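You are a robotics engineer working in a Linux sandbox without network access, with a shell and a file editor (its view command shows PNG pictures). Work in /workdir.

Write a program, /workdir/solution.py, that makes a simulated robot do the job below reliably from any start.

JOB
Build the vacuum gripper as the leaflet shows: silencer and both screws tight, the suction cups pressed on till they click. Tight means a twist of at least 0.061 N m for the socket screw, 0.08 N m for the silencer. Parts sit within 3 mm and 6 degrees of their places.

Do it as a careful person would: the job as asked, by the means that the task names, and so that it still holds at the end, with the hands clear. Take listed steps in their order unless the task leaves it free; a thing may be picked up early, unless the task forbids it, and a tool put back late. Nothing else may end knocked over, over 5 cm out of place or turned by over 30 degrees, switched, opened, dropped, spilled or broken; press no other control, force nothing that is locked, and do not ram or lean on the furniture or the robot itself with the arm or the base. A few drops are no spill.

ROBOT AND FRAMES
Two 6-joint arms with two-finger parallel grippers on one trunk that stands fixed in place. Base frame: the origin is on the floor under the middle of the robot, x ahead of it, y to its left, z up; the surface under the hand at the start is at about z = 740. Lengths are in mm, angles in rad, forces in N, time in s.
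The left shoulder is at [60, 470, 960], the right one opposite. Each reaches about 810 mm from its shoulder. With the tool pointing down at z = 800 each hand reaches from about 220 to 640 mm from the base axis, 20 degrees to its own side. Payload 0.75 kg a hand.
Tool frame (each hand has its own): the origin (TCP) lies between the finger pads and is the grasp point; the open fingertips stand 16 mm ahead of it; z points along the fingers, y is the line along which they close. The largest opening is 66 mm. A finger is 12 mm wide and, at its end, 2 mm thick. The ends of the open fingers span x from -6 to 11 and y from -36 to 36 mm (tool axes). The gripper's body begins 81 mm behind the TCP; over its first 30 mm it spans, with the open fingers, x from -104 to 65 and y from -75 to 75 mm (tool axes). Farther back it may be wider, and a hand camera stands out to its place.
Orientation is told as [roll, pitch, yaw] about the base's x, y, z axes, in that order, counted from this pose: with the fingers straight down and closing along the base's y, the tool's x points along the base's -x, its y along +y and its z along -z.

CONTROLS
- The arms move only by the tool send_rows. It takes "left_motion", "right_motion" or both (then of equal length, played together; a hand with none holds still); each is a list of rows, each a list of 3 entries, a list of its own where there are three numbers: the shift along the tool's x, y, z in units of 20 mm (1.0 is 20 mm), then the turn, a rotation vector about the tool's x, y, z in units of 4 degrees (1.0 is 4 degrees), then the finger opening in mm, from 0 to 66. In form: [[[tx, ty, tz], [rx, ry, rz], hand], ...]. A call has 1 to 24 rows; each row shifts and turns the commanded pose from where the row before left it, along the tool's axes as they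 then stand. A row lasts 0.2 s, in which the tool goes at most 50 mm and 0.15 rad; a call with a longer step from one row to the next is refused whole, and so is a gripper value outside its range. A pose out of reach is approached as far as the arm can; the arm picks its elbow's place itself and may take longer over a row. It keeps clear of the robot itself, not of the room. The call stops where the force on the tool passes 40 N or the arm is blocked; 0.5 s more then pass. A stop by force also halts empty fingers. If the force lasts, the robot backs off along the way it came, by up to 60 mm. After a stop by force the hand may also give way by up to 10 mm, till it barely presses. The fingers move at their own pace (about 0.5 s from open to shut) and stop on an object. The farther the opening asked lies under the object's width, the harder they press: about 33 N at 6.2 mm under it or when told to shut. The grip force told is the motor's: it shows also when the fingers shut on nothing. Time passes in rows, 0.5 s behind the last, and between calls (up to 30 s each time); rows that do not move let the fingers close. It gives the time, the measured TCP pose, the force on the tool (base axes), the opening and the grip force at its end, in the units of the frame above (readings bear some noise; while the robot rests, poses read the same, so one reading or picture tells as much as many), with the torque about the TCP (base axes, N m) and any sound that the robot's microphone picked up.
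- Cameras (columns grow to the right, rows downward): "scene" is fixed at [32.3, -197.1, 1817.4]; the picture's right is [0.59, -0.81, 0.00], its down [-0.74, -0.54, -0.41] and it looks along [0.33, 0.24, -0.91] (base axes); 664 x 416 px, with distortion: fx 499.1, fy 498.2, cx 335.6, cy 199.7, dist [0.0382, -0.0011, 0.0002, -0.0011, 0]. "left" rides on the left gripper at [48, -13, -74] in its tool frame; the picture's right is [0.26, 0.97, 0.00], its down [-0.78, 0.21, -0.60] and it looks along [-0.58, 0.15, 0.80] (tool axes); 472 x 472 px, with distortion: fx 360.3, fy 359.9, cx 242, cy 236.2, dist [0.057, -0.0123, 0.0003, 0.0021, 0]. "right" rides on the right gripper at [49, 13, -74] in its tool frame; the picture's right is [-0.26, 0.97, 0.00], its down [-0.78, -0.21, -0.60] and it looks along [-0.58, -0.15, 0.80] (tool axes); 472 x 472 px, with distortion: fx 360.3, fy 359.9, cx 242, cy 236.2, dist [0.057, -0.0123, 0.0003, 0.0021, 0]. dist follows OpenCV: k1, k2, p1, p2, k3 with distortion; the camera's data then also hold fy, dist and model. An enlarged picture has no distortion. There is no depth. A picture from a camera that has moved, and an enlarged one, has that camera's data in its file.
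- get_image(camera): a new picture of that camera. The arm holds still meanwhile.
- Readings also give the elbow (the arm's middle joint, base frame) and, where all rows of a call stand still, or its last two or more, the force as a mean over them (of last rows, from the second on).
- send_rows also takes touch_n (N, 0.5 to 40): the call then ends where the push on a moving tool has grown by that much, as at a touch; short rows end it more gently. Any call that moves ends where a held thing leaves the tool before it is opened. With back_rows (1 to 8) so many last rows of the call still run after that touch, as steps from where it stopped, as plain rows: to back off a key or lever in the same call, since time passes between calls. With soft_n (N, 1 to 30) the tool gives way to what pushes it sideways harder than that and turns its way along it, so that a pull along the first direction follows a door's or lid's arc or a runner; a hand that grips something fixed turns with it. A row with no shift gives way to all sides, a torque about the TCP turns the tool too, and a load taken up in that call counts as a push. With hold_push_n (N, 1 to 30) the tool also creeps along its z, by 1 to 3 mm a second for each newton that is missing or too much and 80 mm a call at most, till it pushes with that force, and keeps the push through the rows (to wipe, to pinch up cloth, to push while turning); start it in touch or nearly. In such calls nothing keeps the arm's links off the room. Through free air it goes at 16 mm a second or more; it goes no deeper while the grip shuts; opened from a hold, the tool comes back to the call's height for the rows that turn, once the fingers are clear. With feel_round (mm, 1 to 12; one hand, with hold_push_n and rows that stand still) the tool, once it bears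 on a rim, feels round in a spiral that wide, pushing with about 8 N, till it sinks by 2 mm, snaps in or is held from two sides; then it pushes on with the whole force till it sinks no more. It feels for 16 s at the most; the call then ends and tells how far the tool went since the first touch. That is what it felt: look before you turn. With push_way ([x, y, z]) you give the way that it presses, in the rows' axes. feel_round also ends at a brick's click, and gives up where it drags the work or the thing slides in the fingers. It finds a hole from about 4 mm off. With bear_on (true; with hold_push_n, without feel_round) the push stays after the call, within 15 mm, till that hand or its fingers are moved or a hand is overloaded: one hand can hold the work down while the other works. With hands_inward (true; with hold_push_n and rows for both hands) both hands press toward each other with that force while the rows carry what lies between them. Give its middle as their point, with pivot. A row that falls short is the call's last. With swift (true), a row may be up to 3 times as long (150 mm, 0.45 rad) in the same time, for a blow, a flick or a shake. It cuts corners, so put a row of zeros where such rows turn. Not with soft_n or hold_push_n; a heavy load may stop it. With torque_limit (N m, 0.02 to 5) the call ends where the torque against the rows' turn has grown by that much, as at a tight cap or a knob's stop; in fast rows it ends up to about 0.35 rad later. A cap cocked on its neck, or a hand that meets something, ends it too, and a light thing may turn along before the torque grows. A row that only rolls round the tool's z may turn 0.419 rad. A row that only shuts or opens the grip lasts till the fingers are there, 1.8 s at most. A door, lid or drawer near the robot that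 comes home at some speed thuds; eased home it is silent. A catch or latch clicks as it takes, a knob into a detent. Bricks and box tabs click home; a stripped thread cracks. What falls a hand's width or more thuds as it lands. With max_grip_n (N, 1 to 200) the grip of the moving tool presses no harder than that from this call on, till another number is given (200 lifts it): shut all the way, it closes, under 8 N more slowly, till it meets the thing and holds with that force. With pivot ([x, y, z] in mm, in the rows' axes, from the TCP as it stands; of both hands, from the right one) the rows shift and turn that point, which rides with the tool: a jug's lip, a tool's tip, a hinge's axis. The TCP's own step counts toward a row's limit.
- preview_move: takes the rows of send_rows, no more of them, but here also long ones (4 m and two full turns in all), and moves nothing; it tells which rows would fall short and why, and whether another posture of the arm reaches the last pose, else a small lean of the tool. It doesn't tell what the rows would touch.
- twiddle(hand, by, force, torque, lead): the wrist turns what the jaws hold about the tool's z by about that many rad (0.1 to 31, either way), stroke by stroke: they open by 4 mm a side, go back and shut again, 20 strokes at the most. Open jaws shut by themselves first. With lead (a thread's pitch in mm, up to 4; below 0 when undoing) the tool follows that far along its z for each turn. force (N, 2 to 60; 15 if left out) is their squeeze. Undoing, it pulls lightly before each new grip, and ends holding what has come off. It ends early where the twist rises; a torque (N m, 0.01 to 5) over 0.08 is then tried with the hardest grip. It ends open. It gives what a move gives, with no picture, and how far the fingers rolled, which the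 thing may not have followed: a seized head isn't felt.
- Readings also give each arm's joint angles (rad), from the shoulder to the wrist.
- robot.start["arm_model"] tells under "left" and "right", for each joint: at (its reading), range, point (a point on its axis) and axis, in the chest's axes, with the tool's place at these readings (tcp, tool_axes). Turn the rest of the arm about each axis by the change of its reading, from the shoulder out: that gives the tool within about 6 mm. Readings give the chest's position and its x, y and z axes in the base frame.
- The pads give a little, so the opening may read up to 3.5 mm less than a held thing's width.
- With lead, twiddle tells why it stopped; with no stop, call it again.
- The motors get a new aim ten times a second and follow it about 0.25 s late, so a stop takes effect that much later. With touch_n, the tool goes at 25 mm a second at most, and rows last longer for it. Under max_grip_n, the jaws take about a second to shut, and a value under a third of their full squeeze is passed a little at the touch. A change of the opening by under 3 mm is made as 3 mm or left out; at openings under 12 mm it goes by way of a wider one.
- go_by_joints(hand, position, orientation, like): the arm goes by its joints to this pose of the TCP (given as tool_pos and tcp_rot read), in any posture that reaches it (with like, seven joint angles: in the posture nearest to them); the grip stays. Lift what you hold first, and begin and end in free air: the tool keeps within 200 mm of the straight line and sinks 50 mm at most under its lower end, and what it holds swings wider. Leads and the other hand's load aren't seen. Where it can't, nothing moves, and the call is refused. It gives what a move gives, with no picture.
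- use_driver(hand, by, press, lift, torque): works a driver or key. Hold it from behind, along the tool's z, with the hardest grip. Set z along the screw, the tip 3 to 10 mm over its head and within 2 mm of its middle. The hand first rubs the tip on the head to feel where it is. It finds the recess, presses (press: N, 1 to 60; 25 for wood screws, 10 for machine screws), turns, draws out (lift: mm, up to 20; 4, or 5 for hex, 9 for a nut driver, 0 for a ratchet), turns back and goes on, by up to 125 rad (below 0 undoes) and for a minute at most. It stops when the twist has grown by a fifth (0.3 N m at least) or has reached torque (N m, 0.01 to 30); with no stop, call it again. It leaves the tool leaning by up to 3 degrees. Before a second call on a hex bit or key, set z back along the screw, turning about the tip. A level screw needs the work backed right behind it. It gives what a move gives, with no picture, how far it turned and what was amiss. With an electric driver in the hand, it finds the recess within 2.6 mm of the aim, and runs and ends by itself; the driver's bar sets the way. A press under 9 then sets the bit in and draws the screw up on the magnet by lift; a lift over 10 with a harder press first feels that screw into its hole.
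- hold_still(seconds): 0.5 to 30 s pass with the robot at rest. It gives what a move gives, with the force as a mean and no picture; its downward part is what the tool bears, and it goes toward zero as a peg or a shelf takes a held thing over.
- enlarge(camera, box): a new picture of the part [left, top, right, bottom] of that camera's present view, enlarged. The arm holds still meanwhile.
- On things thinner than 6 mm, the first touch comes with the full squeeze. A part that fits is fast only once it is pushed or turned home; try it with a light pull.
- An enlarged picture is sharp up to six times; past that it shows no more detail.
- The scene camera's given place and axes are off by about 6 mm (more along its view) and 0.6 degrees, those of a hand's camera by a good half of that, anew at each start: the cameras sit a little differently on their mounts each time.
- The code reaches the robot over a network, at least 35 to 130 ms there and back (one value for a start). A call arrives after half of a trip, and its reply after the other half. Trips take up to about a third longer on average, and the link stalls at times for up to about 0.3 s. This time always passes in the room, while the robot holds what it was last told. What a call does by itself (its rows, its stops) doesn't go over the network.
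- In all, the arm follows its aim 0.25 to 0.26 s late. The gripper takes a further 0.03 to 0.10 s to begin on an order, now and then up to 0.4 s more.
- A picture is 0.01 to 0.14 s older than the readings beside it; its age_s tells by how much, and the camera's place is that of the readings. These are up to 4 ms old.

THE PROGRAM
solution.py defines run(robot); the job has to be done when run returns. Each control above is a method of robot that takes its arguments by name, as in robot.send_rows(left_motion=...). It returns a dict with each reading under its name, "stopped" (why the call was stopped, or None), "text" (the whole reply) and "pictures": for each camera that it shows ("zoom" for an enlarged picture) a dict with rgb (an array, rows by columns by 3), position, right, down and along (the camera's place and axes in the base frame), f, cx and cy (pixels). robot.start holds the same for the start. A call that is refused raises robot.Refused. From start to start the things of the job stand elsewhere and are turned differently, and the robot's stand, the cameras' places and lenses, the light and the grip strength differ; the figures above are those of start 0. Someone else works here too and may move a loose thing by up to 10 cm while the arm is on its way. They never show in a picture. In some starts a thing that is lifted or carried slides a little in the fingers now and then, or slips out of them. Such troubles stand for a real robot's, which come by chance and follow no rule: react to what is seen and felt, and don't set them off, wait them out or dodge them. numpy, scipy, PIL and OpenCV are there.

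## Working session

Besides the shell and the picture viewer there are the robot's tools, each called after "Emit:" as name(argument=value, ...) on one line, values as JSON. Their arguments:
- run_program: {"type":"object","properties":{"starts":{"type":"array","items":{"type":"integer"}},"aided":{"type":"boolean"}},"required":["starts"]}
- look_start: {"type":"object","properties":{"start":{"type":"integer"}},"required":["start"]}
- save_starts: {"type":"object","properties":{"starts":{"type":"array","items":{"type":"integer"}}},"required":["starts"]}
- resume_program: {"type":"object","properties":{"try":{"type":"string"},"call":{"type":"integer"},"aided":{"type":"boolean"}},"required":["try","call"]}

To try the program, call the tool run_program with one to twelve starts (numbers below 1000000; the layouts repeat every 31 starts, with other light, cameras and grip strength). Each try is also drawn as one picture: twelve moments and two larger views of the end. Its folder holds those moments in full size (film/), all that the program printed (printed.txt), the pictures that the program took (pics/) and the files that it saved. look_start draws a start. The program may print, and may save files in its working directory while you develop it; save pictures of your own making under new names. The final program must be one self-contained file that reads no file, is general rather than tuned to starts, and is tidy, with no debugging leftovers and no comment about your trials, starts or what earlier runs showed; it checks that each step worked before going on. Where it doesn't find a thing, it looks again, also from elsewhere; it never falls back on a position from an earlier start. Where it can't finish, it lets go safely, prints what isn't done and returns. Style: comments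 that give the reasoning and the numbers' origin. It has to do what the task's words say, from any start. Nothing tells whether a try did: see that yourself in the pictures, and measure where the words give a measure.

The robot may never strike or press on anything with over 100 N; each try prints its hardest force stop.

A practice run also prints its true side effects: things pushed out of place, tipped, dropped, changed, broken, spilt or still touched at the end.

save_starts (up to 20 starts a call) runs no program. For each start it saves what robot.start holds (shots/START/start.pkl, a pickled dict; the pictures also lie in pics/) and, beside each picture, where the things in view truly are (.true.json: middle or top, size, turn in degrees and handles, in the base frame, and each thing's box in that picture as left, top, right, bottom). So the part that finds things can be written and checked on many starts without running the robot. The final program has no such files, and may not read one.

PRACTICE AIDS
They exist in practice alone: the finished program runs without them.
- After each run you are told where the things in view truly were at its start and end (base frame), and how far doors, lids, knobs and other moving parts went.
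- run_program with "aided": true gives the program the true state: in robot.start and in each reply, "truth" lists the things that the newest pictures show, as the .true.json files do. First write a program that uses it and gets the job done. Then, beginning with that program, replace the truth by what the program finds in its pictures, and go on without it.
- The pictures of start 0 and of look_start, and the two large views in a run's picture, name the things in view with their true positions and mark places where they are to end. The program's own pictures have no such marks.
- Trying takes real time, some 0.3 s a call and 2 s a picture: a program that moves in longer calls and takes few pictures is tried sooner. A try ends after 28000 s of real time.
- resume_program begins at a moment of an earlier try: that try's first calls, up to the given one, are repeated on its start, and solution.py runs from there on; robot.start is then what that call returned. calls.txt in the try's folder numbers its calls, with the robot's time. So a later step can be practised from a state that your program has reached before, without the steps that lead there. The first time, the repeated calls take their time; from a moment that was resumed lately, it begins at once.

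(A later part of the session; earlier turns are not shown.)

```bash
cd /workdir && cat src/40_parts.py src/45_bench.py
```

```text
# ---------------------------------------------------------------------------------------------
# The things on the bench. Each has its origin in the middle of its underside, and z up; for a
# part that is the end that goes in first.
# ---------------------------------------------------------------------------------------------


def box(x, y, half_x, half_y, bottom, top):
    """A solid: its middle, its half sizes, and the radius that is added to it in plan."""
    return x, y, (bottom + top) / 2, half_x, half_y, (top - bottom) / 2, 0.0


def cylinder(x, y, radius, bottom, top):
    return *box(x, y, 0, 0, bottom, top)[:6], radius


class Kind:
    """A kind of thing: its colour, and the solids that the hands must keep clear of."""

    def __init__(self, name, colour, solids):
        self.name, self.colour, self.solids = name, colour, np.array(solids, float)
        self.height = (self.solids[:, 2] + self.solids[:, 5]).max()

    def hulls(self):
        """Sets of points whose convex hulls make up the thing."""
        corners = np.array(list(itertools.product((1, -1), repeat=3)))
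        return [(solid[:3] + corners[:, None] * solid[3:6]
                 + round_edge((0, 0, 0), solid[6], 12)[:, 0]).reshape(-1, 3) for solid in self.solids]


class Turned(Kind):
    """A kind of round part.

    profile lists (height, radius) of what has the part's colour; rests, the tilts in degrees at
    which it can lie; mix, the shares of red, green and blue in which it outshines its background.
    """

    def __init__(self, name, colour, solids, profile, rests, mix=None, ceiling=255):
        super().__init__(name, colour, solids)
        self.profile, self.rests = np.array(profile, float), np.radians(rests)
        self.mix, self.ceiling = np.array(mix, np.float32), ceiling
        self.rings = np.array([round_edge((0, 0, z), r, 16)[:, 0] for z, r in self.profile])

    def hulls(self):
        return np.concatenate([self.rings[:-1], self.rings[1:]], 1)

    def resting(self, tilt, yaw, middle, floor):
        """The part's pose on a level floor, with its middle above the given one."""
        turn = about_z(yaw) @ about_y(tilt)
        place = middle[:2] - turn[:2, 2] * self.height / 2
        return frame(turn, (*place, floor - min(0, *self.profile @ (np.cos(tilt), -np.sin(tilt)))))

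    def plane(self, view):
        return np.minimum(np.tensordot(self.mix, view.colours(), 1), self.ceiling)

    def radius_at(self, z):
        return np.interp(z, *self.profile.T, left=-1, right=-1)

    def outline(self, in_camera):
        """The silhouette: those rims and flanks that the camera's rays only graze."""
        eye = inverse(in_camera)[:3, 3]
        closed = np.r_[self.profile[:1] * (1, 0), self.profile, self.profile[-1:] * (1, 0)]
        sides = unit(np.diff(closed, axis=0))
        edges = []
        for (z, r), (rise, widening) in zip(self.profile, sides[:-1] + sides[1:]):
            rim = round_edge((0, 0, z), r, int(5 * r) + 12)
            rim[:, 2] = rim[:, 2] * rise - UP * widening
            edges.append(rim)
        for (z0, r0), (z1, r1) in zip(self.profile, self.profile[1:]):
            grazing = (r0 - (r1 - r0) / max(z1 - z0, 1e-6) * (z0 - eye[2])) / max(length(eye[:2]), 1e-6)
            if z1 - z0 > 2 and abs(grazing) < 1:
                for side in (1, -1):
                    out = about_z(bearing(eye) + side * np.arccos(grazing))[:, 0]
                    edges.append(straight_edge(out * r0 + UP * z0, out * r1 + UP * z1, out,
                                               int((z1 - z0) * length(unit(eye)[:2])) + 1))
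        edges = np.concatenate(edges)
        steps = np.linspace(-1, 1, 60)
        on_rays = edges[:, :1] + unit(edges[:, :1] - eye) * (45 * steps * abs(steps))[:, None]
        depth = self.radius_at(on_rays[..., 2]) - np.linalg.norm(on_rays[..., :2], axis=2)
        return edges[depth.max(1) < 0.03]


class Steel(Turned):
    """A shiny part has no colour of its own; it only differs from its background."""

    def plane(self, view):
        colours = view.colours()
        background = np.median(colours[:, ~view.fingers], 1)
        return np.minimum(np.linalg.norm(colours - background[:, None, None], axis=0), self.ceiling)


class Keeper(Kind):
    """The H-shaped plate: two crossbars, joined by a spine along x."""

    def __init__(self):
        super().__init__("keeper", "grey", [box(0, 0, 39, 15, 0, 8), box(52, 0, 13, 47, 0, 8),
                                            box(-52, 0, 13, 47, 0, 8)])
        z, edges = self.height, []
        for s in (1, -1):
            edges += [straight_edge((s * 65, -47, z), (s * 65, 47, z), (s, 0, 0), 30),
                      straight_edge((-39, s * 15, z), (39, s * 15, z), (0, s, 0), 26),
                      round_edge((s * 24, 0, z), 2.9, 14, hole=True)]
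            for t in (1, -1):
                edges += [straight_edge((s * 39, t * 47, z), (s * 65, t * 47, z), (0, t, 0), 9),
                          straight_edge((s * 39, t * 15, z), (s * 39, t * 47, z), (-s, 0, 0), 10),
                          round_edge((s * 52, t * 34, z), 6.75, 24, hole=True)]
        self.edges = np.concatenate(edges)

    def plane(self, view):
        return view.colours()[0]

    def outline(self, _):
        return self.edges


STEM = Turned("stem", "brass", [cylinder(0, 0, 6.25, 0, 52), cylinder(0, 0, 9.5, 16, 18.6)],
              [(0, 4.8), (1, 5.85), (16, 5.85), (16.01, 9.5), (18.6, 9.5), (18.61, 6.25),
               (42.7, 6.25), (44, 5), (44.01, 3.5), (50.7, 3.5), (52, 2.3)],
              rests=(0, 98), mix=(0.5, 0, -1), ceiling=5)
CUP = Turned("suction cup", "red", [cylinder(0, 0, 8.5, 0, 10), cylinder(0, 0, 15.5, 10, 28)],
             [(0, 8.5), (9, 8.5), (12.5, 14.45), (13.6, 14.45), (17, 10), (19.5, 14.45),
              (20.6, 14.45), (23.5, 10), (28, 16)], rests=(0, 87, 180), mix=(1, -1, 0))
SILENCER = Turned("silencer", "white", [cylinder(0, 0, 4, 0, 6), cylinder(0, 0, 9.7, 6, 41)],
                  [(12.4, 9.5), (39, 9.5), (41, 7.5)], rests=(0, 90, 180), mix=(1, -0.7, 0))
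SCREW = Steel("screw", "grey", [cylinder(0, 0, 2.5, 0, 33), cylinder(0, 0, 4.25, 33, 38)],
               [(0, 2), (0.5, 2.45), (33, 2.45), (33.01, 4.25), (38, 4.25)],
               rests=(87, 180), ceiling=50)
KEEPER = Keeper()
KEEPER_REST = Kind("keeper rest", None, [box(0, 0, 57, 22, 0, 12)])
# The plate, the flange that it stands on, the ejector and its hose fitting.
BODY = Kind("body", "blue", [box(0, 0, *BODY_HALF, -27, 0), cylinder(0, 0, 48, -62, -27),
                             box(100, 0, 28, 14, -32, -10), box(90, -23, 6, 10, -27, -15)])
BOARDS = [Kind("peg board", "wood", [box(0, 0, 60, 60, 0, 8)]),
          Kind("stem board", "wood", [box(0, 0, 100, 30, 0, 22)]),
          Kind("silencer block", "wood", [box(0, 0, 22, 22, 0, 14)])]
SCREW_BLOCK = Kind("screw block", "grey", [box(0, 0, 65, 30, 0, 30)])
HOLDERS = BOARDS + [KEEPER_REST, SCREW_BLOCK]
SCREWS_IN_BLOCK = [frame(place=(x, 0, 4)) for x in (-45, -12)]
DRIVER_IN_BLOCK = frame(place=(39, 0, 4))
DRIVER = Kind("hex driver", "orange", [cylinder(0, 0, 3, 26, 58), cylinder(0, 0, 17, 58, 126)])
# The leaflet's origin is in the middle of its lower edge, z runs up the sheet, x goes behind it.
LEAFLET = Kind("leaflet", "white", [box(20, 0, 20, 212, 0, 300)])
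LEAFLET_LEAN = np.radians(27)


class Thing:
    def __init__(self, kind, pose):
        self.kind, self.pose = kind, pose

    @property
    def middle(self):
        return apply(self.pose, UP * self.kind.height / 2)

    def silhouette(self, view):
        to_camera = inverse(view.camera) @ self.pose
        hulls = [apply(to_camera, hull) for hull in self.kind.hulls()]
        return view.filled([view.pixels(hull) for hull in hulls if hull[:, 2].max() > 20])

    def distances(self, points):
        """How far each point lies outside the thing."""
        solids = self.kind.solids
        beyond = abs(apply(inverse(self.pose), points)[..., None, :] - solids[:, :3]) - solids[:, 3:6]
        x, y, z = np.moveaxis(beyond, -1, 0)
        return outside(outside(x, y) - solids[:, 6], z).min(-1)


def outside(a, b):
    """The distance from a corner, given how far a point lies beyond each of its two faces."""
    return np.hypot(np.maximum(a, 0), np.maximum(b, 0)) + np.minimum(np.maximum(a, b), 0)


def fit_part(kind, views, placed, spread, reaches):
    """The fit of a part that lies still while it is pictured, and its pose, which is placed(x)."""
    seen = [(view, kind.plane(view), grown(view.fingers, 3), inverse(view.camera)) for view in views]

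    def sights(x):
        pose = placed(x)
        return [(view, plane, mask, to_camera @ pose) for view, plane, mask, to_camera in seen]

    fit = Fit(sights, kind.outline, spread, reaches)
    return fit, placed(fit.x)


def fit_resting(part, views, reaches, spread=(5, 5, 0.1)):
    """Correct the place and yaw of a part that rests on something level, and return the fit."""
    start, middle = shifted(part.pose, -part.middle), part.middle
    has_yaw = part.kind is KEEPER or abs(part.pose[2, 2]) < 0.9
    fit, part.pose = fit_part(part.kind, views, lambda x: frame(about_z(x[3]), middle + x[:3]) @ start,
                              (*spread, 0.2 if has_yaw else 1e-6), reaches)
    return fit


# ---------------------------------------------------------------------------------------------
# What lies where
# ---------------------------------------------------------------------------------------------

PARTS = {SILENCER: 1, STEM: 4, KEEPER: 1, SCREW: 2, CUP: 4}
CELL = 2.0  # the plan of the bench has cells of this size
PLAN = np.stack(np.meshgrid(np.arange(150, 860, CELL), np.arange(-700, 700, CELL), indexing="ij"), -1)


def plan_of(views, colour, z):
    """For each cell, from -1 to 1, how well the pictures agree on that colour at that height."""
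    points = np.dstack([PLAN, np.full(PLAN.shape[:2], z)]).astype(np.float32)
    votes, weights = np.zeros(PLAN.shape[:2]), np.full(PLAN.shape[:2], 1e-3)
    for view in views:
        in_camera = apply(inverse(view.camera), points)
        pixels = view.pixels(in_camera).astype(np.float32)
        # Something tall in front tells nothing of what lies behind it, and near pictures count more.
        telling = ~(view.fingers | view.masks["blue"] | view.masks["orange"])
        vote = cv2.remap(np.float32(telling * (2 * view.masks[colour] - 1)), pixels, None, cv2.INTER_NEAREST)
        weight = abs(vote) * (in_camera[..., 2] > 50) * (300**2 / (in_camera**2).sum(-1)) ** 2
        votes, weights = votes + vote * weight, weights + weight
    return np.float32(votes / weights)


def footprint(solids, yaw, grow=0.0):
    """A mask, in cells of the plan, of some boxes turned by yaw."""
    half = int((np.linalg.norm(abs(solids[:, :2]) + solids[:, 3:5], axis=1).max() + 16) / CELL)
    cells = CELL * np.moveaxis(np.mgrid[-half:half + 1, -half:half + 1], 0, -1) @ about_z(yaw)[:2, :2]
    beyond = (abs(cells[..., None, :] - solids[:, :2]) - solids[:, 3:5]).max(-1).min(-1)
    return np.float32(np.clip(0.5 + (grow - beyond) / CELL, 0, 1))


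def find_shape(solids, within, around, yaws, z):
    """Where one plan best fills a shape while another surrounds it: a score up to 1, and the pose."""
    def best_at(yaw):
        shape = footprint(solids, yaw)
        rim = footprint(solids, yaw, 10) - shape
        score = (cv2.filter2D(within, -1, shape / shape.sum(), borderType=cv2.BORDER_CONSTANT)
                 + cv2.filter2D(around, -1, rim / rim.sum(), borderType=cv2.BORDER_CONSTANT)) / 2
        return score.max(), yaw, score.argmax()

    rough = max(map(best_at, yaws))[1]
    score, yaw, cell = max(map(best_at, rough + (yaws[1] - yaws[0]) * np.linspace(-0.6, 0.6, 9)))
    return score, frame(about_z(yaw), (*PLAN.reshape(-1, 2)[cell], z))


def likeness(part, views):
    """How well a part's silhouette covers a patch of its colour, from 0 to 1.

    Bare ground in its place counts against it; any other colour may be something in front of it.
    """
    hits = total = 0.0
    for view in views:
        shape, colour = part.silhouette(view), view.masks[part.kind.colour]
        if (shape & ~view.fingers).any():
            ground = view.masks["mat"] | view.masks["wood"]
            beside = grown(shape, np.sqrt(shape.sum()) / 5) & ~shape
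            hit, bare, stray = (mask.sum() / shape.sum() for mask in
                                (shape & colour, shape & ground, beside & colour))
            hits, total = hits + hit, total + hit + bare + stray + 0.2 * (1 - hit - bare)
    return hits / max(total, 1e-6)


def is_gone(thing, views):
    """Whether bare mat now shows where a round part was."""
    if isinstance(thing.kind, Turned):
        for view in views:
            shape = thing.silhouette(view)
            if (shape & view.masks["mat"]).sum() > 0.6 * shape.sum() > 60:
                return True
    return False


class Bench:
    def __init__(self, body):
        self.body = Thing(BODY, body)
        self.fitted = []    # the parts on the body
        self.others = []    # loose parts, their holders and the leaflet
        self.mat = None     # the plan of where the bare mat was seen
        self.border = None  # a polygon just inside the mat's edge
        self.screws_in_block = [0, 1]

    @property
    def things(self):
        return [self.body] + self.fitted + self.others

    def loose(self, kind):
        return [thing for thing in self.others if thing.kind is kind]

    def missing(self, kind):
        return PARTS[kind] - sum(thing.kind is kind for thing in self.things)

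    def remove(self, part):
        """Note that a part has been picked up."""
        self.others.remove(part)
        for block in self.loose(SCREW_BLOCK):
            self.screws_in_block = [i for i in self.screws_in_block
                                    if length((block.pose @ SCREWS_IN_BLOCK[i] - part.pose)[:3, 3]) > 15]

    def floor_at(self, place):
        """The height of whatever a part at this place could stand on."""
        heights = np.arange(TABLE + 0.25, TABLE + 35, 0.5)
        column = np.c_[np.tile(place[:2], (len(heights), 1)), heights]
        holders = [thing for thing in self.others if thing.kind in HOLDERS]
        inside = np.any([thing.distances(column) < 0 for thing in holders] + [heights < 0], 0)
        return heights[inside].max(initial=TABLE - 0.25) + 0.25

    def map_out(self, views):
        """Find everything but the fitted parts afresh, in pictures that cover the bench."""
        self.others, self.mat = [], plan_of(views, "mat", TABLE)
        bare = cv2.erode(np.uint8(self.mat > 0.5), np.ones((15, 15), np.uint8)) > 0
        self.border = cv2.convexHull(np.float32(PLAN[bare]))

        # The leaflet's lower edge is a long strip of paper, with the mat in front and at its ends.
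        paper = plan_of(views, "white", TABLE)
        paper[PLAN[..., 0] < self.body.pose[0, 3]] = -1
        score, pose = find_shape(np.array([box(12, 0, 12, 210, 0, 0)]), paper, self.mat,
                                 np.linspace(-0.45, 0.45, 19), TABLE)
        log('leaflet', score)  #DEV
        if score > 0.15:
            self.others.append(Thing(LEAFLET, pose @ frame(about_y(LEAFLET_LEAN))))

        for kind in BOARDS:
            self.find_flat(kind, views, [TABLE])
        if block := self.find_flat(SCREW_BLOCK, views, [TABLE]):
            # The driver's handle tells which end of the block is which.
            ends = [block.pose @ frame(about_z(yaw)) for yaw in (0, np.pi)]
            block.pose = max(ends, key=lambda end: likeness(Thing(DRIVER, end @ DRIVER_IN_BLOCK), views))
            self.others.append(Thing(DRIVER, block.pose @ DRIVER_IN_BLOCK))
            self.others += [Thing(SCREW, block.pose @ SCREWS_IN_BLOCK[i]) for i in self.screws_in_block]
        if self.missing(KEEPER):
            keeper = self.find_flat(KEEPER, views, [TABLE + KEEPER_REST.height, TABLE])
            if keeper and keeper.pose[2, 3] > TABLE:
                self.others.append(Thing(KEEPER_REST, raised(keeper.pose, -KEEPER_REST.height)))
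        self.take_stock(views)

    def find_flat(self, kind, views, floors):
        """Find a flat-topped thing by its plan, among those cells that nothing else has taken."""
        level = np.dstack([PLAN, np.full(PLAN.shape[:2], TABLE + 4)])
        taken = np.any([thing.distances(level) < 0 for thing in self.things], 0)
        finds = []
        for floor in floors:
            plan = plan_of(views, kind.colour, floor + kind.height)
            plan[taken] = -1
            finds.append(find_shape(kind.solids, plan, -plan, np.arange(0, np.pi, np.pi / 24), floor))
        score, pose = max(finds, key=lambda find: find[0])
        log(kind.name, score)  #DEV
        if score < 0.55:
            return None
        self.others.append(Thing(kind, pose))
        return self.others[-1]

    def take_stock(self, views):
        """Forget round parts that are gone and find new ones; tell whether anything has changed."""
        before = list(self.others)
        self.others = [thing for thing in before if not is_gone(thing, views)]
        for kind in (CUP, STEM, SILENCER, SCREW):
            finds = []
            for _, view, pixel in self.patches(kind, views) if self.missing(kind) > 0 else []:
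                sure = [part for score, part in finds if score > 0.8]
                if len(sure) >= self.missing(kind):
                    break
                if not any(view.at(grown(part.silhouette(view), 3), pixel) for part in sure):
                    finds.append(self.recognise(kind, views, view, pixel))
                    log('  candidate', kind.name, finds[-1][1].middle, finds[-1][1].pose[2, 2], finds[-1][0])  #DEV
            for score, part in sorted(finds, key=lambda find: -find[0]):
                is_apart = all(thing.distances(part.middle) > 3 for thing in self.things
                               if thing.kind not in HOLDERS)
                if score > 0.6 and is_apart and self.missing(kind) > 0:
                    self.others.append(part)
        return self.others != before

    def patches(self, kind, views):
        """The middles of patches of a part's colour and size that no known thing accounts for."""
        found = []
        side_area = 2 * (2 * kind.solids[:, 5] * kind.solids[:, 6]).sum()
        for view in views:
            mask = view.masks[kind.colour].copy()
            for thing in self.things:
                if thing.kind is kind or thing.kind in (LEAFLET, KEEPER, SCREW_BLOCK, DRIVER):
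                    mask &= ~grown(thing.silhouette(view), 4)
            mask = cv2.morphologyEx(np.uint8(mask), cv2.MORPH_OPEN, np.ones((3, 3), np.uint8))
            _, _, stats, middles = cv2.connectedComponentsWithStats(mask)
            for size, pixel in zip(stats[1:, cv2.CC_STAT_AREA], middles[1:]):
                place = view.on_level(pixel, TABLE + 15)
                distance = length(place - view.camera[:3, 3])
                on_mat = cv2.pointPolygonTest(self.border, (place[0], place[1]), True) > -35
                if on_mat and distance < 600 and 0.2 < size * (distance / view.f) ** 2 / side_area < 2.5:
                    found.append((distance, view, pixel))
        return sorted(found, key=lambda patch: patch[0])

    def recognise(self, kind, views, view, pixel):
        """Try each way in which a part can rest at a pixel of one view: the best score and part."""
        place = view.on_level(pixel, TABLE + 15)
        views = [other for other in views if other.shows(other.project(place))]
        views = sorted(views, key=lambda other: length(other.camera[:3, 3] - place))[:4] or [view]
        finds = []
        for tilt in kind.rests:
            parts = []
            for yaw in np.arange(0, 2 * np.pi, np.pi / 8) if np.sin(tilt) > 0.5 else [0]:
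                part = Thing(kind, kind.resting(tilt, yaw, place, TABLE))
                for _ in range(2):
                    middle = view.on_level(pixel, part.middle[2])
                    part.pose = kind.resting(tilt, yaw, middle, self.floor_at(middle))
                parts.append(part)
            for part in sorted(parts, key=lambda part: -likeness(part, [view]))[:3]:
                fit = fit_resting(part, views, (8, 5, 3, 1.5))
                finds.append((likeness(part, views) * min(0.6 + fit.share, 1), part))
        return max(finds, key=lambda find: find[0])
```

```bash
cd /workdir && cat src/50_survey.py src/60_plan.py
```

```text
# ---------------------------------------------------------------------------------------------
# Looking over the bench
# ---------------------------------------------------------------------------------------------

# Radius from the shoulder, angle toward the bench's middle, and the tool's tilt. The upper half of
# each picture is free of the fingers; these halves cover the bench from 170 to 830 mm out.
SURVEY = ((390, 1.15, 0.0), (410, 0.65, 0.0), (520, 0.8, 0.2), (520, 0.25, 0.2), (400, 0.05, 0.0),
          (260, -0.05, -0.3), (260, 0.55, -0.3), (280, 1.1, -0.3))
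HIGH = 1050.0  # a TCP height at which the fingers pass over everything, the leaflet included


def polar_pose(hand, radius, inward, tilt, z=HIGH):
    heading = -SIDE[hand] * inward
    place = shoulder(hand) + about_z(heading) @ (radius, 0, 0)
    return frame(tool_turn(heading, tilt), (place[0], place[1], z))


def parked(hand):
    return polar_pose(hand, 300, 0.1, 0.0)


def facing(arm, eye, target):
    """The tool pose that has its camera at eye, and the target above the fingers in the picture."""
    sight = arm.mount[:3, :3] @ unit((0, -0.3, 1))  # in the tool's axes
    way = unit(target - eye)
    tilt = np.arccos(min(-way[2] / np.hypot(sight[0], sight[2]), 1)) - np.arctan2(-sight[0], sight[2])
    turn = tool_turn(bearing(way) - bearing(tool_turn(0, tilt) @ sight), tilt)
    return frame(turn, eye - turn @ arm.mount[:3, 3])


def calibration_poses(arm, body):
    """Poses that show the body from unlike postures, so that the joints' offsets come apart."""
    target, base = body[:3, 3], shoulder(arm.hand)
    away = (target - base)[:2]
    for around, short, z in ((0.42, 170, 1000), (0.12, 290, 985), (-0.36, 170, 1000),
                             (-0.2, 100, 1080), (0.1, 110, 1010)):
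        radius = np.clip(length(away) - short, 230, 470)
        eye = base + about_z(bearing(away) + SIDE[arm.hand] * around) @ (radius, 0, 0)
        yield facing(arm, np.array([max(eye[0], 190), eye[1], z]), target)


def survey(arm, aside=0.0):
    views = []
    for radius, inward, tilt in SURVEY:
        arm.swing([polar_pose(arm.hand, radius, inward + aside, tilt)])
        views.append(arm.look())
    return views


def balance_on_table(arm, views):
    """Take out the camera's colour cast: the green mat, which fills the pictures, is the reference."""
    upper = np.concatenate([view.raw[:140:4, ::4].reshape(-1, 3) for view in views]) + 1.0
    ratios = np.log(upper / upper[:, 1:2])
    greenish = ratios[ratios[:, 0] + ratios[:, 2] < -0.2]
    arm.white_balance = (np.array([0.76, 1.0, 0.84]) / np.exp(np.median(greenish, 0))).astype(np.float32)


def calibrate(arms, views):
    found = [(view, *seen) for view in views if (seen := spot_body(view))]
    if not found:
        raise Trouble("the blue body is nowhere to be seen")
    view, _, in_camera = max(found, key=lambda item: item[1].count / length(item[2][:3, 3]))
    # The ejector is the dark end.
    shade = 0.0
    for seer, _, pose in found:
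        ends = seer.pixels(apply(pose, [[(s * x, 0, -10) for x in range(90, 126, 5)] for s in (1, -1)]))
        if seer.shows(ends).all():
            same = np.sign((seer.camera @ pose)[:3, 0] @ (view.camera @ in_camera)[:3, 0])
            shade += same * np.subtract(*np.median(seer.at(seer.colours()[1], ends), 1))
    body = view.camera @ in_camera
    yaw = bearing(body[:3, 0]) + np.pi * (shade > 0)
    middle = view.on_level(view.pixels(in_camera[:3, 3]), BODY_TOP)
    calibration = Calibration(arms, frame(about_z(yaw), middle))
    for sighting in found:
        calibration.add(*sighting)
    for arm in arms:
        tips = fingertips_in_camera([view for view in views if view.arm is arm])
        if tips is not None:
            calibration.fingertips[arm] = tips
    calibration.solve()
    for arm in arms:
        for pose in calibration_poses(arm, calibration.body):
            arm.swing([pose])
            known = any(sighting[0] is arm for sighting in calibration.sightings)
            view = arm.look(calibration.body[:3, 3], 125 if known else 170)
            if seen := spot_body(view):
                calibration.add(view, *seen)
                if not known:
                    calibration.solve()
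            log('cal view', seen and (seen[0].count, seen[0].share))  #DEV
            views.append(view)
        arm.swing([parked(arm.hand)], rest=0)
    calibration.solve()
    return calibration


# ---------------------------------------------------------------------------------------------
# Choosing an arm and a grasp. The body stands at the edge of both arms' reach, so the hand often
# has to lean; some parts must be set down on the way and taken up anew.
# ---------------------------------------------------------------------------------------------

PAD_X = sum(TIP_X) / 2  # the middle of the fingers
STAND_OFF = 45.0        # how far the hand stands back from a part, and how far it lifts one
FULL_STRETCH = 586.0    # beyond this the elbow is too straight for fine moves
RELAY_COST = 4.0
# The robot's platform and shoulders, with the margin that the robot itself keeps from them.
TRUNK = Kind("trunk", None, [box(0, 0, 186, 700, 0, 833)]
             + [cylinder(*shoulder(hand)[:2], radius, 0, top) for hand in SIDE
                for radius, top in ((108, 900), (90, 1000))])


def lattice(xs, ys, zs, spacing=18):
    axes = [np.linspace(low, high, int((high - low) / spacing) + 2) for low, high in (xs, ys, zs)]
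    return list(itertools.product(*axes))


@functools.lru_cache(None)
def hand_points(opening):
    """Points all over the hand, in the tool's axes: fingers, rail, both cameras, wrist."""
    points = (lattice((-30, 18), (-75, 75), (-95, -78)) + lattice((47, 64), (-21, 21), (-91, -75))
              + lattice((-105, -55), (-24, 24), (-140, -98), 30)
              + lattice((-25, 25), (-25, 25), (-225, -115), 30))
    for up in (0, 4, 9, 15, 22, 30, 39, 48, 58, 69, 85):
        d = min(up, 69)
        for flare, y in ((FLARE, SPLAY * d), (0.21, 0.9 + 0.3 * d)):
            xs = np.linspace(TIP_X[0] - flare * d, TIP_X[1] + flare * d, int(flare * d / 5) + 2)
            points += [(x, side * (opening / 2 + y), TIP - up) for x in xs for side in (1, -1)]
    return np.array(points)


def backed(tool, by=STAND_OFF):
    return shifted(tool, -by * tool[:3, 2])


class Grasp:
    """A way to hold a part: a spot of it lies between the fingers, depth behind their tips."""

    def __init__(self, spot, depth, heading, tilt, width, cost=0.0):
        turn = tool_turn(heading, tilt)
        self.tool = frame(turn, spot - turn @ (PAD_X, 0, TIP - depth))  # in the part's axes
        self.width, self.opening = width, width + 16
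        self.cost = cost + 1.5 * tilt**2


def keeper_grasps():
    """By the spine, or less firmly by a crossbar; the fingertips stay above its underside."""
    grasps = []
    for tilt in TILTS:
        z = 1.5 + 5 * abs(np.sin(tilt))
        grasps += [Grasp((12 * np.sin(tilt), 0, z), 0, 0, tilt, 30)]
        grasps += [Grasp((x, -24 * np.sign(tilt + 0.01), z), 0, np.pi / 2, tilt, 26, cost=2.0)
                   for x in (52, -52)]
    return [grasp for grasp in grasps if Thing(KEEPER, inverse(grasp.tool)).distances(
        hand_points(grasp.opening)).min() > 2]


TILTS = np.radians(np.arange(-48, 73, 8))
GRASPS = {
    SILENCER: [Grasp(UP * 28, depth, 0, tilt, 19, cost) for tilt in TILTS
               for depth, cost in ((8, 0), (4, 2))],
    STEM: [Grasp(UP * 31, depth, 0, tilt, 12.5, cost) for tilt in TILTS
           for depth, cost in ((8, 0), (3.5, 2))],
    SCREW: [Grasp(UP * 35.5, depth, 0, tilt, 8.5, cost) for tilt in TILTS
            for depth, cost in ((4.5, 0), (0, 6))],
    CUP: [Grasp(UP * 17, 9, 0, tilt, 30) for tilt in TILTS],
    KEEPER: keeper_grasps(),
}


def posture_cost(hand, tool, limit=FULL_STRETCH):
    """Grows as the arm nears its full stretch or its wrist gets straight; endless out of reach."""
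    reach = stretch(hand, tool)
    if not 170 < reach < limit:
        return np.inf
    q = backward(hand, tool)
    if (q < JOINT_LOW).any() or (q > JOINT_HIGH).any():
        return np.inf
    return (max(reach - 545, 0) / 35) ** 2 + (max(0.65 - q[4], 0) / 0.25) ** 2 + 0.2 * q[3]**2 + 0.04 * q[5]**2


def gaps(arm, tool, points, things):
    """The least distance of some points, in the tool's axes, from the table and from each thing."""
    # Far from the fingertips the hand's place is less sure.
    doubt = 0.03 * np.maximum(np.linalg.norm(points, axis=1) - 30, 0)
    points = apply(tool, points)
    # The robot keeps clear of itself by its readings, which are off.
    as_read = tool @ inverse(forward(arm.hand, backward(arm.hand, tool) - arm.offsets))
    things = things + [Thing(TRUNK, as_read), Thing(TRUNK, frame(place=(-15, 0, -15)))]
    near = [thing for thing in things if thing.distances(points[::17]).min() < 70]
    return np.array([(points[:, 2] - TABLE - doubt).min()]
                    + [(thing.distances(points) - doubt).min() for thing in near])


def best_reach(arm, grasp, part, things):
    """The cost and tool pose of the best turn of a grasp about the part's axis."""
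    spins = np.arange(0, 2 * np.pi, np.pi if part.kind is KEEPER else np.pi / 16)
    tools = [part.pose @ frame(about_z(spin)) @ grasp.tool for spin in spins]
    best = np.inf, None
    for cost, tool in sorted(((posture_cost(arm.hand, tool), tool) for tool in tools
                              if abs(tool[2, 1]) < 0.15 and tool[2, 2] < 0), key=lambda way: way[0]):
        if cost >= best[0]:
            break
        if any(np.isinf(posture_cost(arm.hand, pose, FULL_STRETCH + 8))
               for pose in (backed(tool), raised(tool, STAND_OFF))):
            continue
        # The hand comes and goes along its fingers, and lifts and lowers the part straight up.
        points = hand_points(grasp.opening)
        swept = np.concatenate([points + way for way in
                                (0, -20 * UP, -STAND_OFF * UP, 20 * tool[2, :3], STAND_OFF * tool[2, :3])])
        clear = gaps(arm, tool, swept, things)
        if clear.min() > 0.3:
            cost += (1.5 * np.maximum(1 - clear / 14, 0) ** 2 + np.maximum(1 - clear / 4, 0)).sum()
            best = min(best, (cost, tool), key=lambda way: way[0])
    return best


class Station:
    """A place that a part is taken from or brought to, with each arm's best use of each grasp."""

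    def __init__(self, arms, part, things):
        self.part = part
        self.holds = list(itertools.product(arms, GRASPS[part.kind]))
        things = [thing for thing in things if thing is not part]
        costs, self.tools = zip(*(best_reach(arm, grasp, part, things) for arm, grasp in self.holds))
        self.costs = np.array(costs) + [grasp.cost / 2 for _, grasp in self.holds]


class Move:
    """The cheapest way to carry a part between two stations in one grasp."""

    def __init__(self, source, goal):
        best = (source.costs + goal.costs).argmin()
        self.cost = source.costs[best] + goal.costs[best]
        self.arm, self.grasp = source.holds[best]
        self.part, self.pick = source.part, source.tools[best]
        self.goal, self.put = goal.part, goal.tools[best]


def free_places(bench, radius, count):
    """Places on the bare mat with room around them, the nearest to the body first."""
    room = CELL * ndimage.distance_transform_edt(np.pad(bench.mat > 0, 1))[1:-1:10, 1:-1:10]
    places = np.c_[PLAN[::10, ::10][room > radius], np.full((room > radius).sum(), TABLE + 4)]
    places = places[np.min([thing.distances(places) for thing in bench.things], 0) > radius + 12]
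    chosen = []
    for place in sorted(places, key=lambda place: length(place[:2] - bench.body.pose[:2, 3] * (0.8, 0.5))):
        if place[0] > 250 and len(chosen) < count and all(length(place - other) > 55 for other in chosen):
            chosen.append(place)
    return chosen


def resting_places(bench, part, count):
    """The part as it might be set down on the mat. An upside-down one is laid on its side first."""
    kind = part.kind
    if kind is KEEPER:
        poses = [frame(about_z(yaw), (*place[:2], TABLE)) for place in free_places(bench, 70, count)
                 for yaw in np.arange(0, np.pi, np.pi / 6)]
    elif part.pose[2, 2] < -0.7:
        poses = [kind.resting(kind.rests[-2], yaw, place, TABLE) for place in free_places(bench, 45, 3)
                 for yaw in np.arange(0, 2 * np.pi, np.pi / 4)]
    else:
        poses = [kind.resting(0, 0, place, TABLE) for place in free_places(bench, 30, count)]
    return [Thing(kind, pose) for pose in poses]


def next_move(arms, bench, seats):
    """The move that brings a loose part to one of these free seats, or on its way there."""
    sources = [Station(arms, part, bench.things) for part in bench.loose(seats[0].kind)]
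    goals = [Station(arms, seat, [thing for thing in bench.things if length(thing.middle - seat.middle) > 5])
             for seat in seats]
    direct = [[Move(source, goal) for goal in goals] for source in sources]
    pairs = zip(*linear_sum_assignment([[min(move.cost, 20) for move in row] for row in direct]))
    # The hardest seat comes first, while the fewest parts are in the way.
    for i, j in sorted(pairs, key=lambda pair: -goals[pair[1]].costs.min()):
        source, goal, move = sources[i], goals[j], direct[i][j]
        cost, least = move.cost, source.costs.min() + goal.costs.min() + RELAY_COST
        if cost > least + 3:
            # A screw cannot stand on the mat, but it can wait in the other screw's hole.
            stops = ([seat for seat in seats if seat is not goal.part] if goal.part.kind is SCREW
                     else resting_places(bench, source.part, 10))
            for stop in stops:
                relay = Station(arms, stop, [thing for thing in bench.things if thing is not source.part])
                first, second = Move(source, relay), Move(relay, goal)
                if first.cost + second.cost + RELAY_COST < cost:
                    cost, move = first.cost + second.cost + RELAY_COST, first
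                if cost < least + 3:
                    break
        if np.isfinite(cost):
            trace_move(move, cost, seats)  #DEV
            return move
    raise Trouble(f"there is no way to bring a {seats[0].kind.name} to its place")
```

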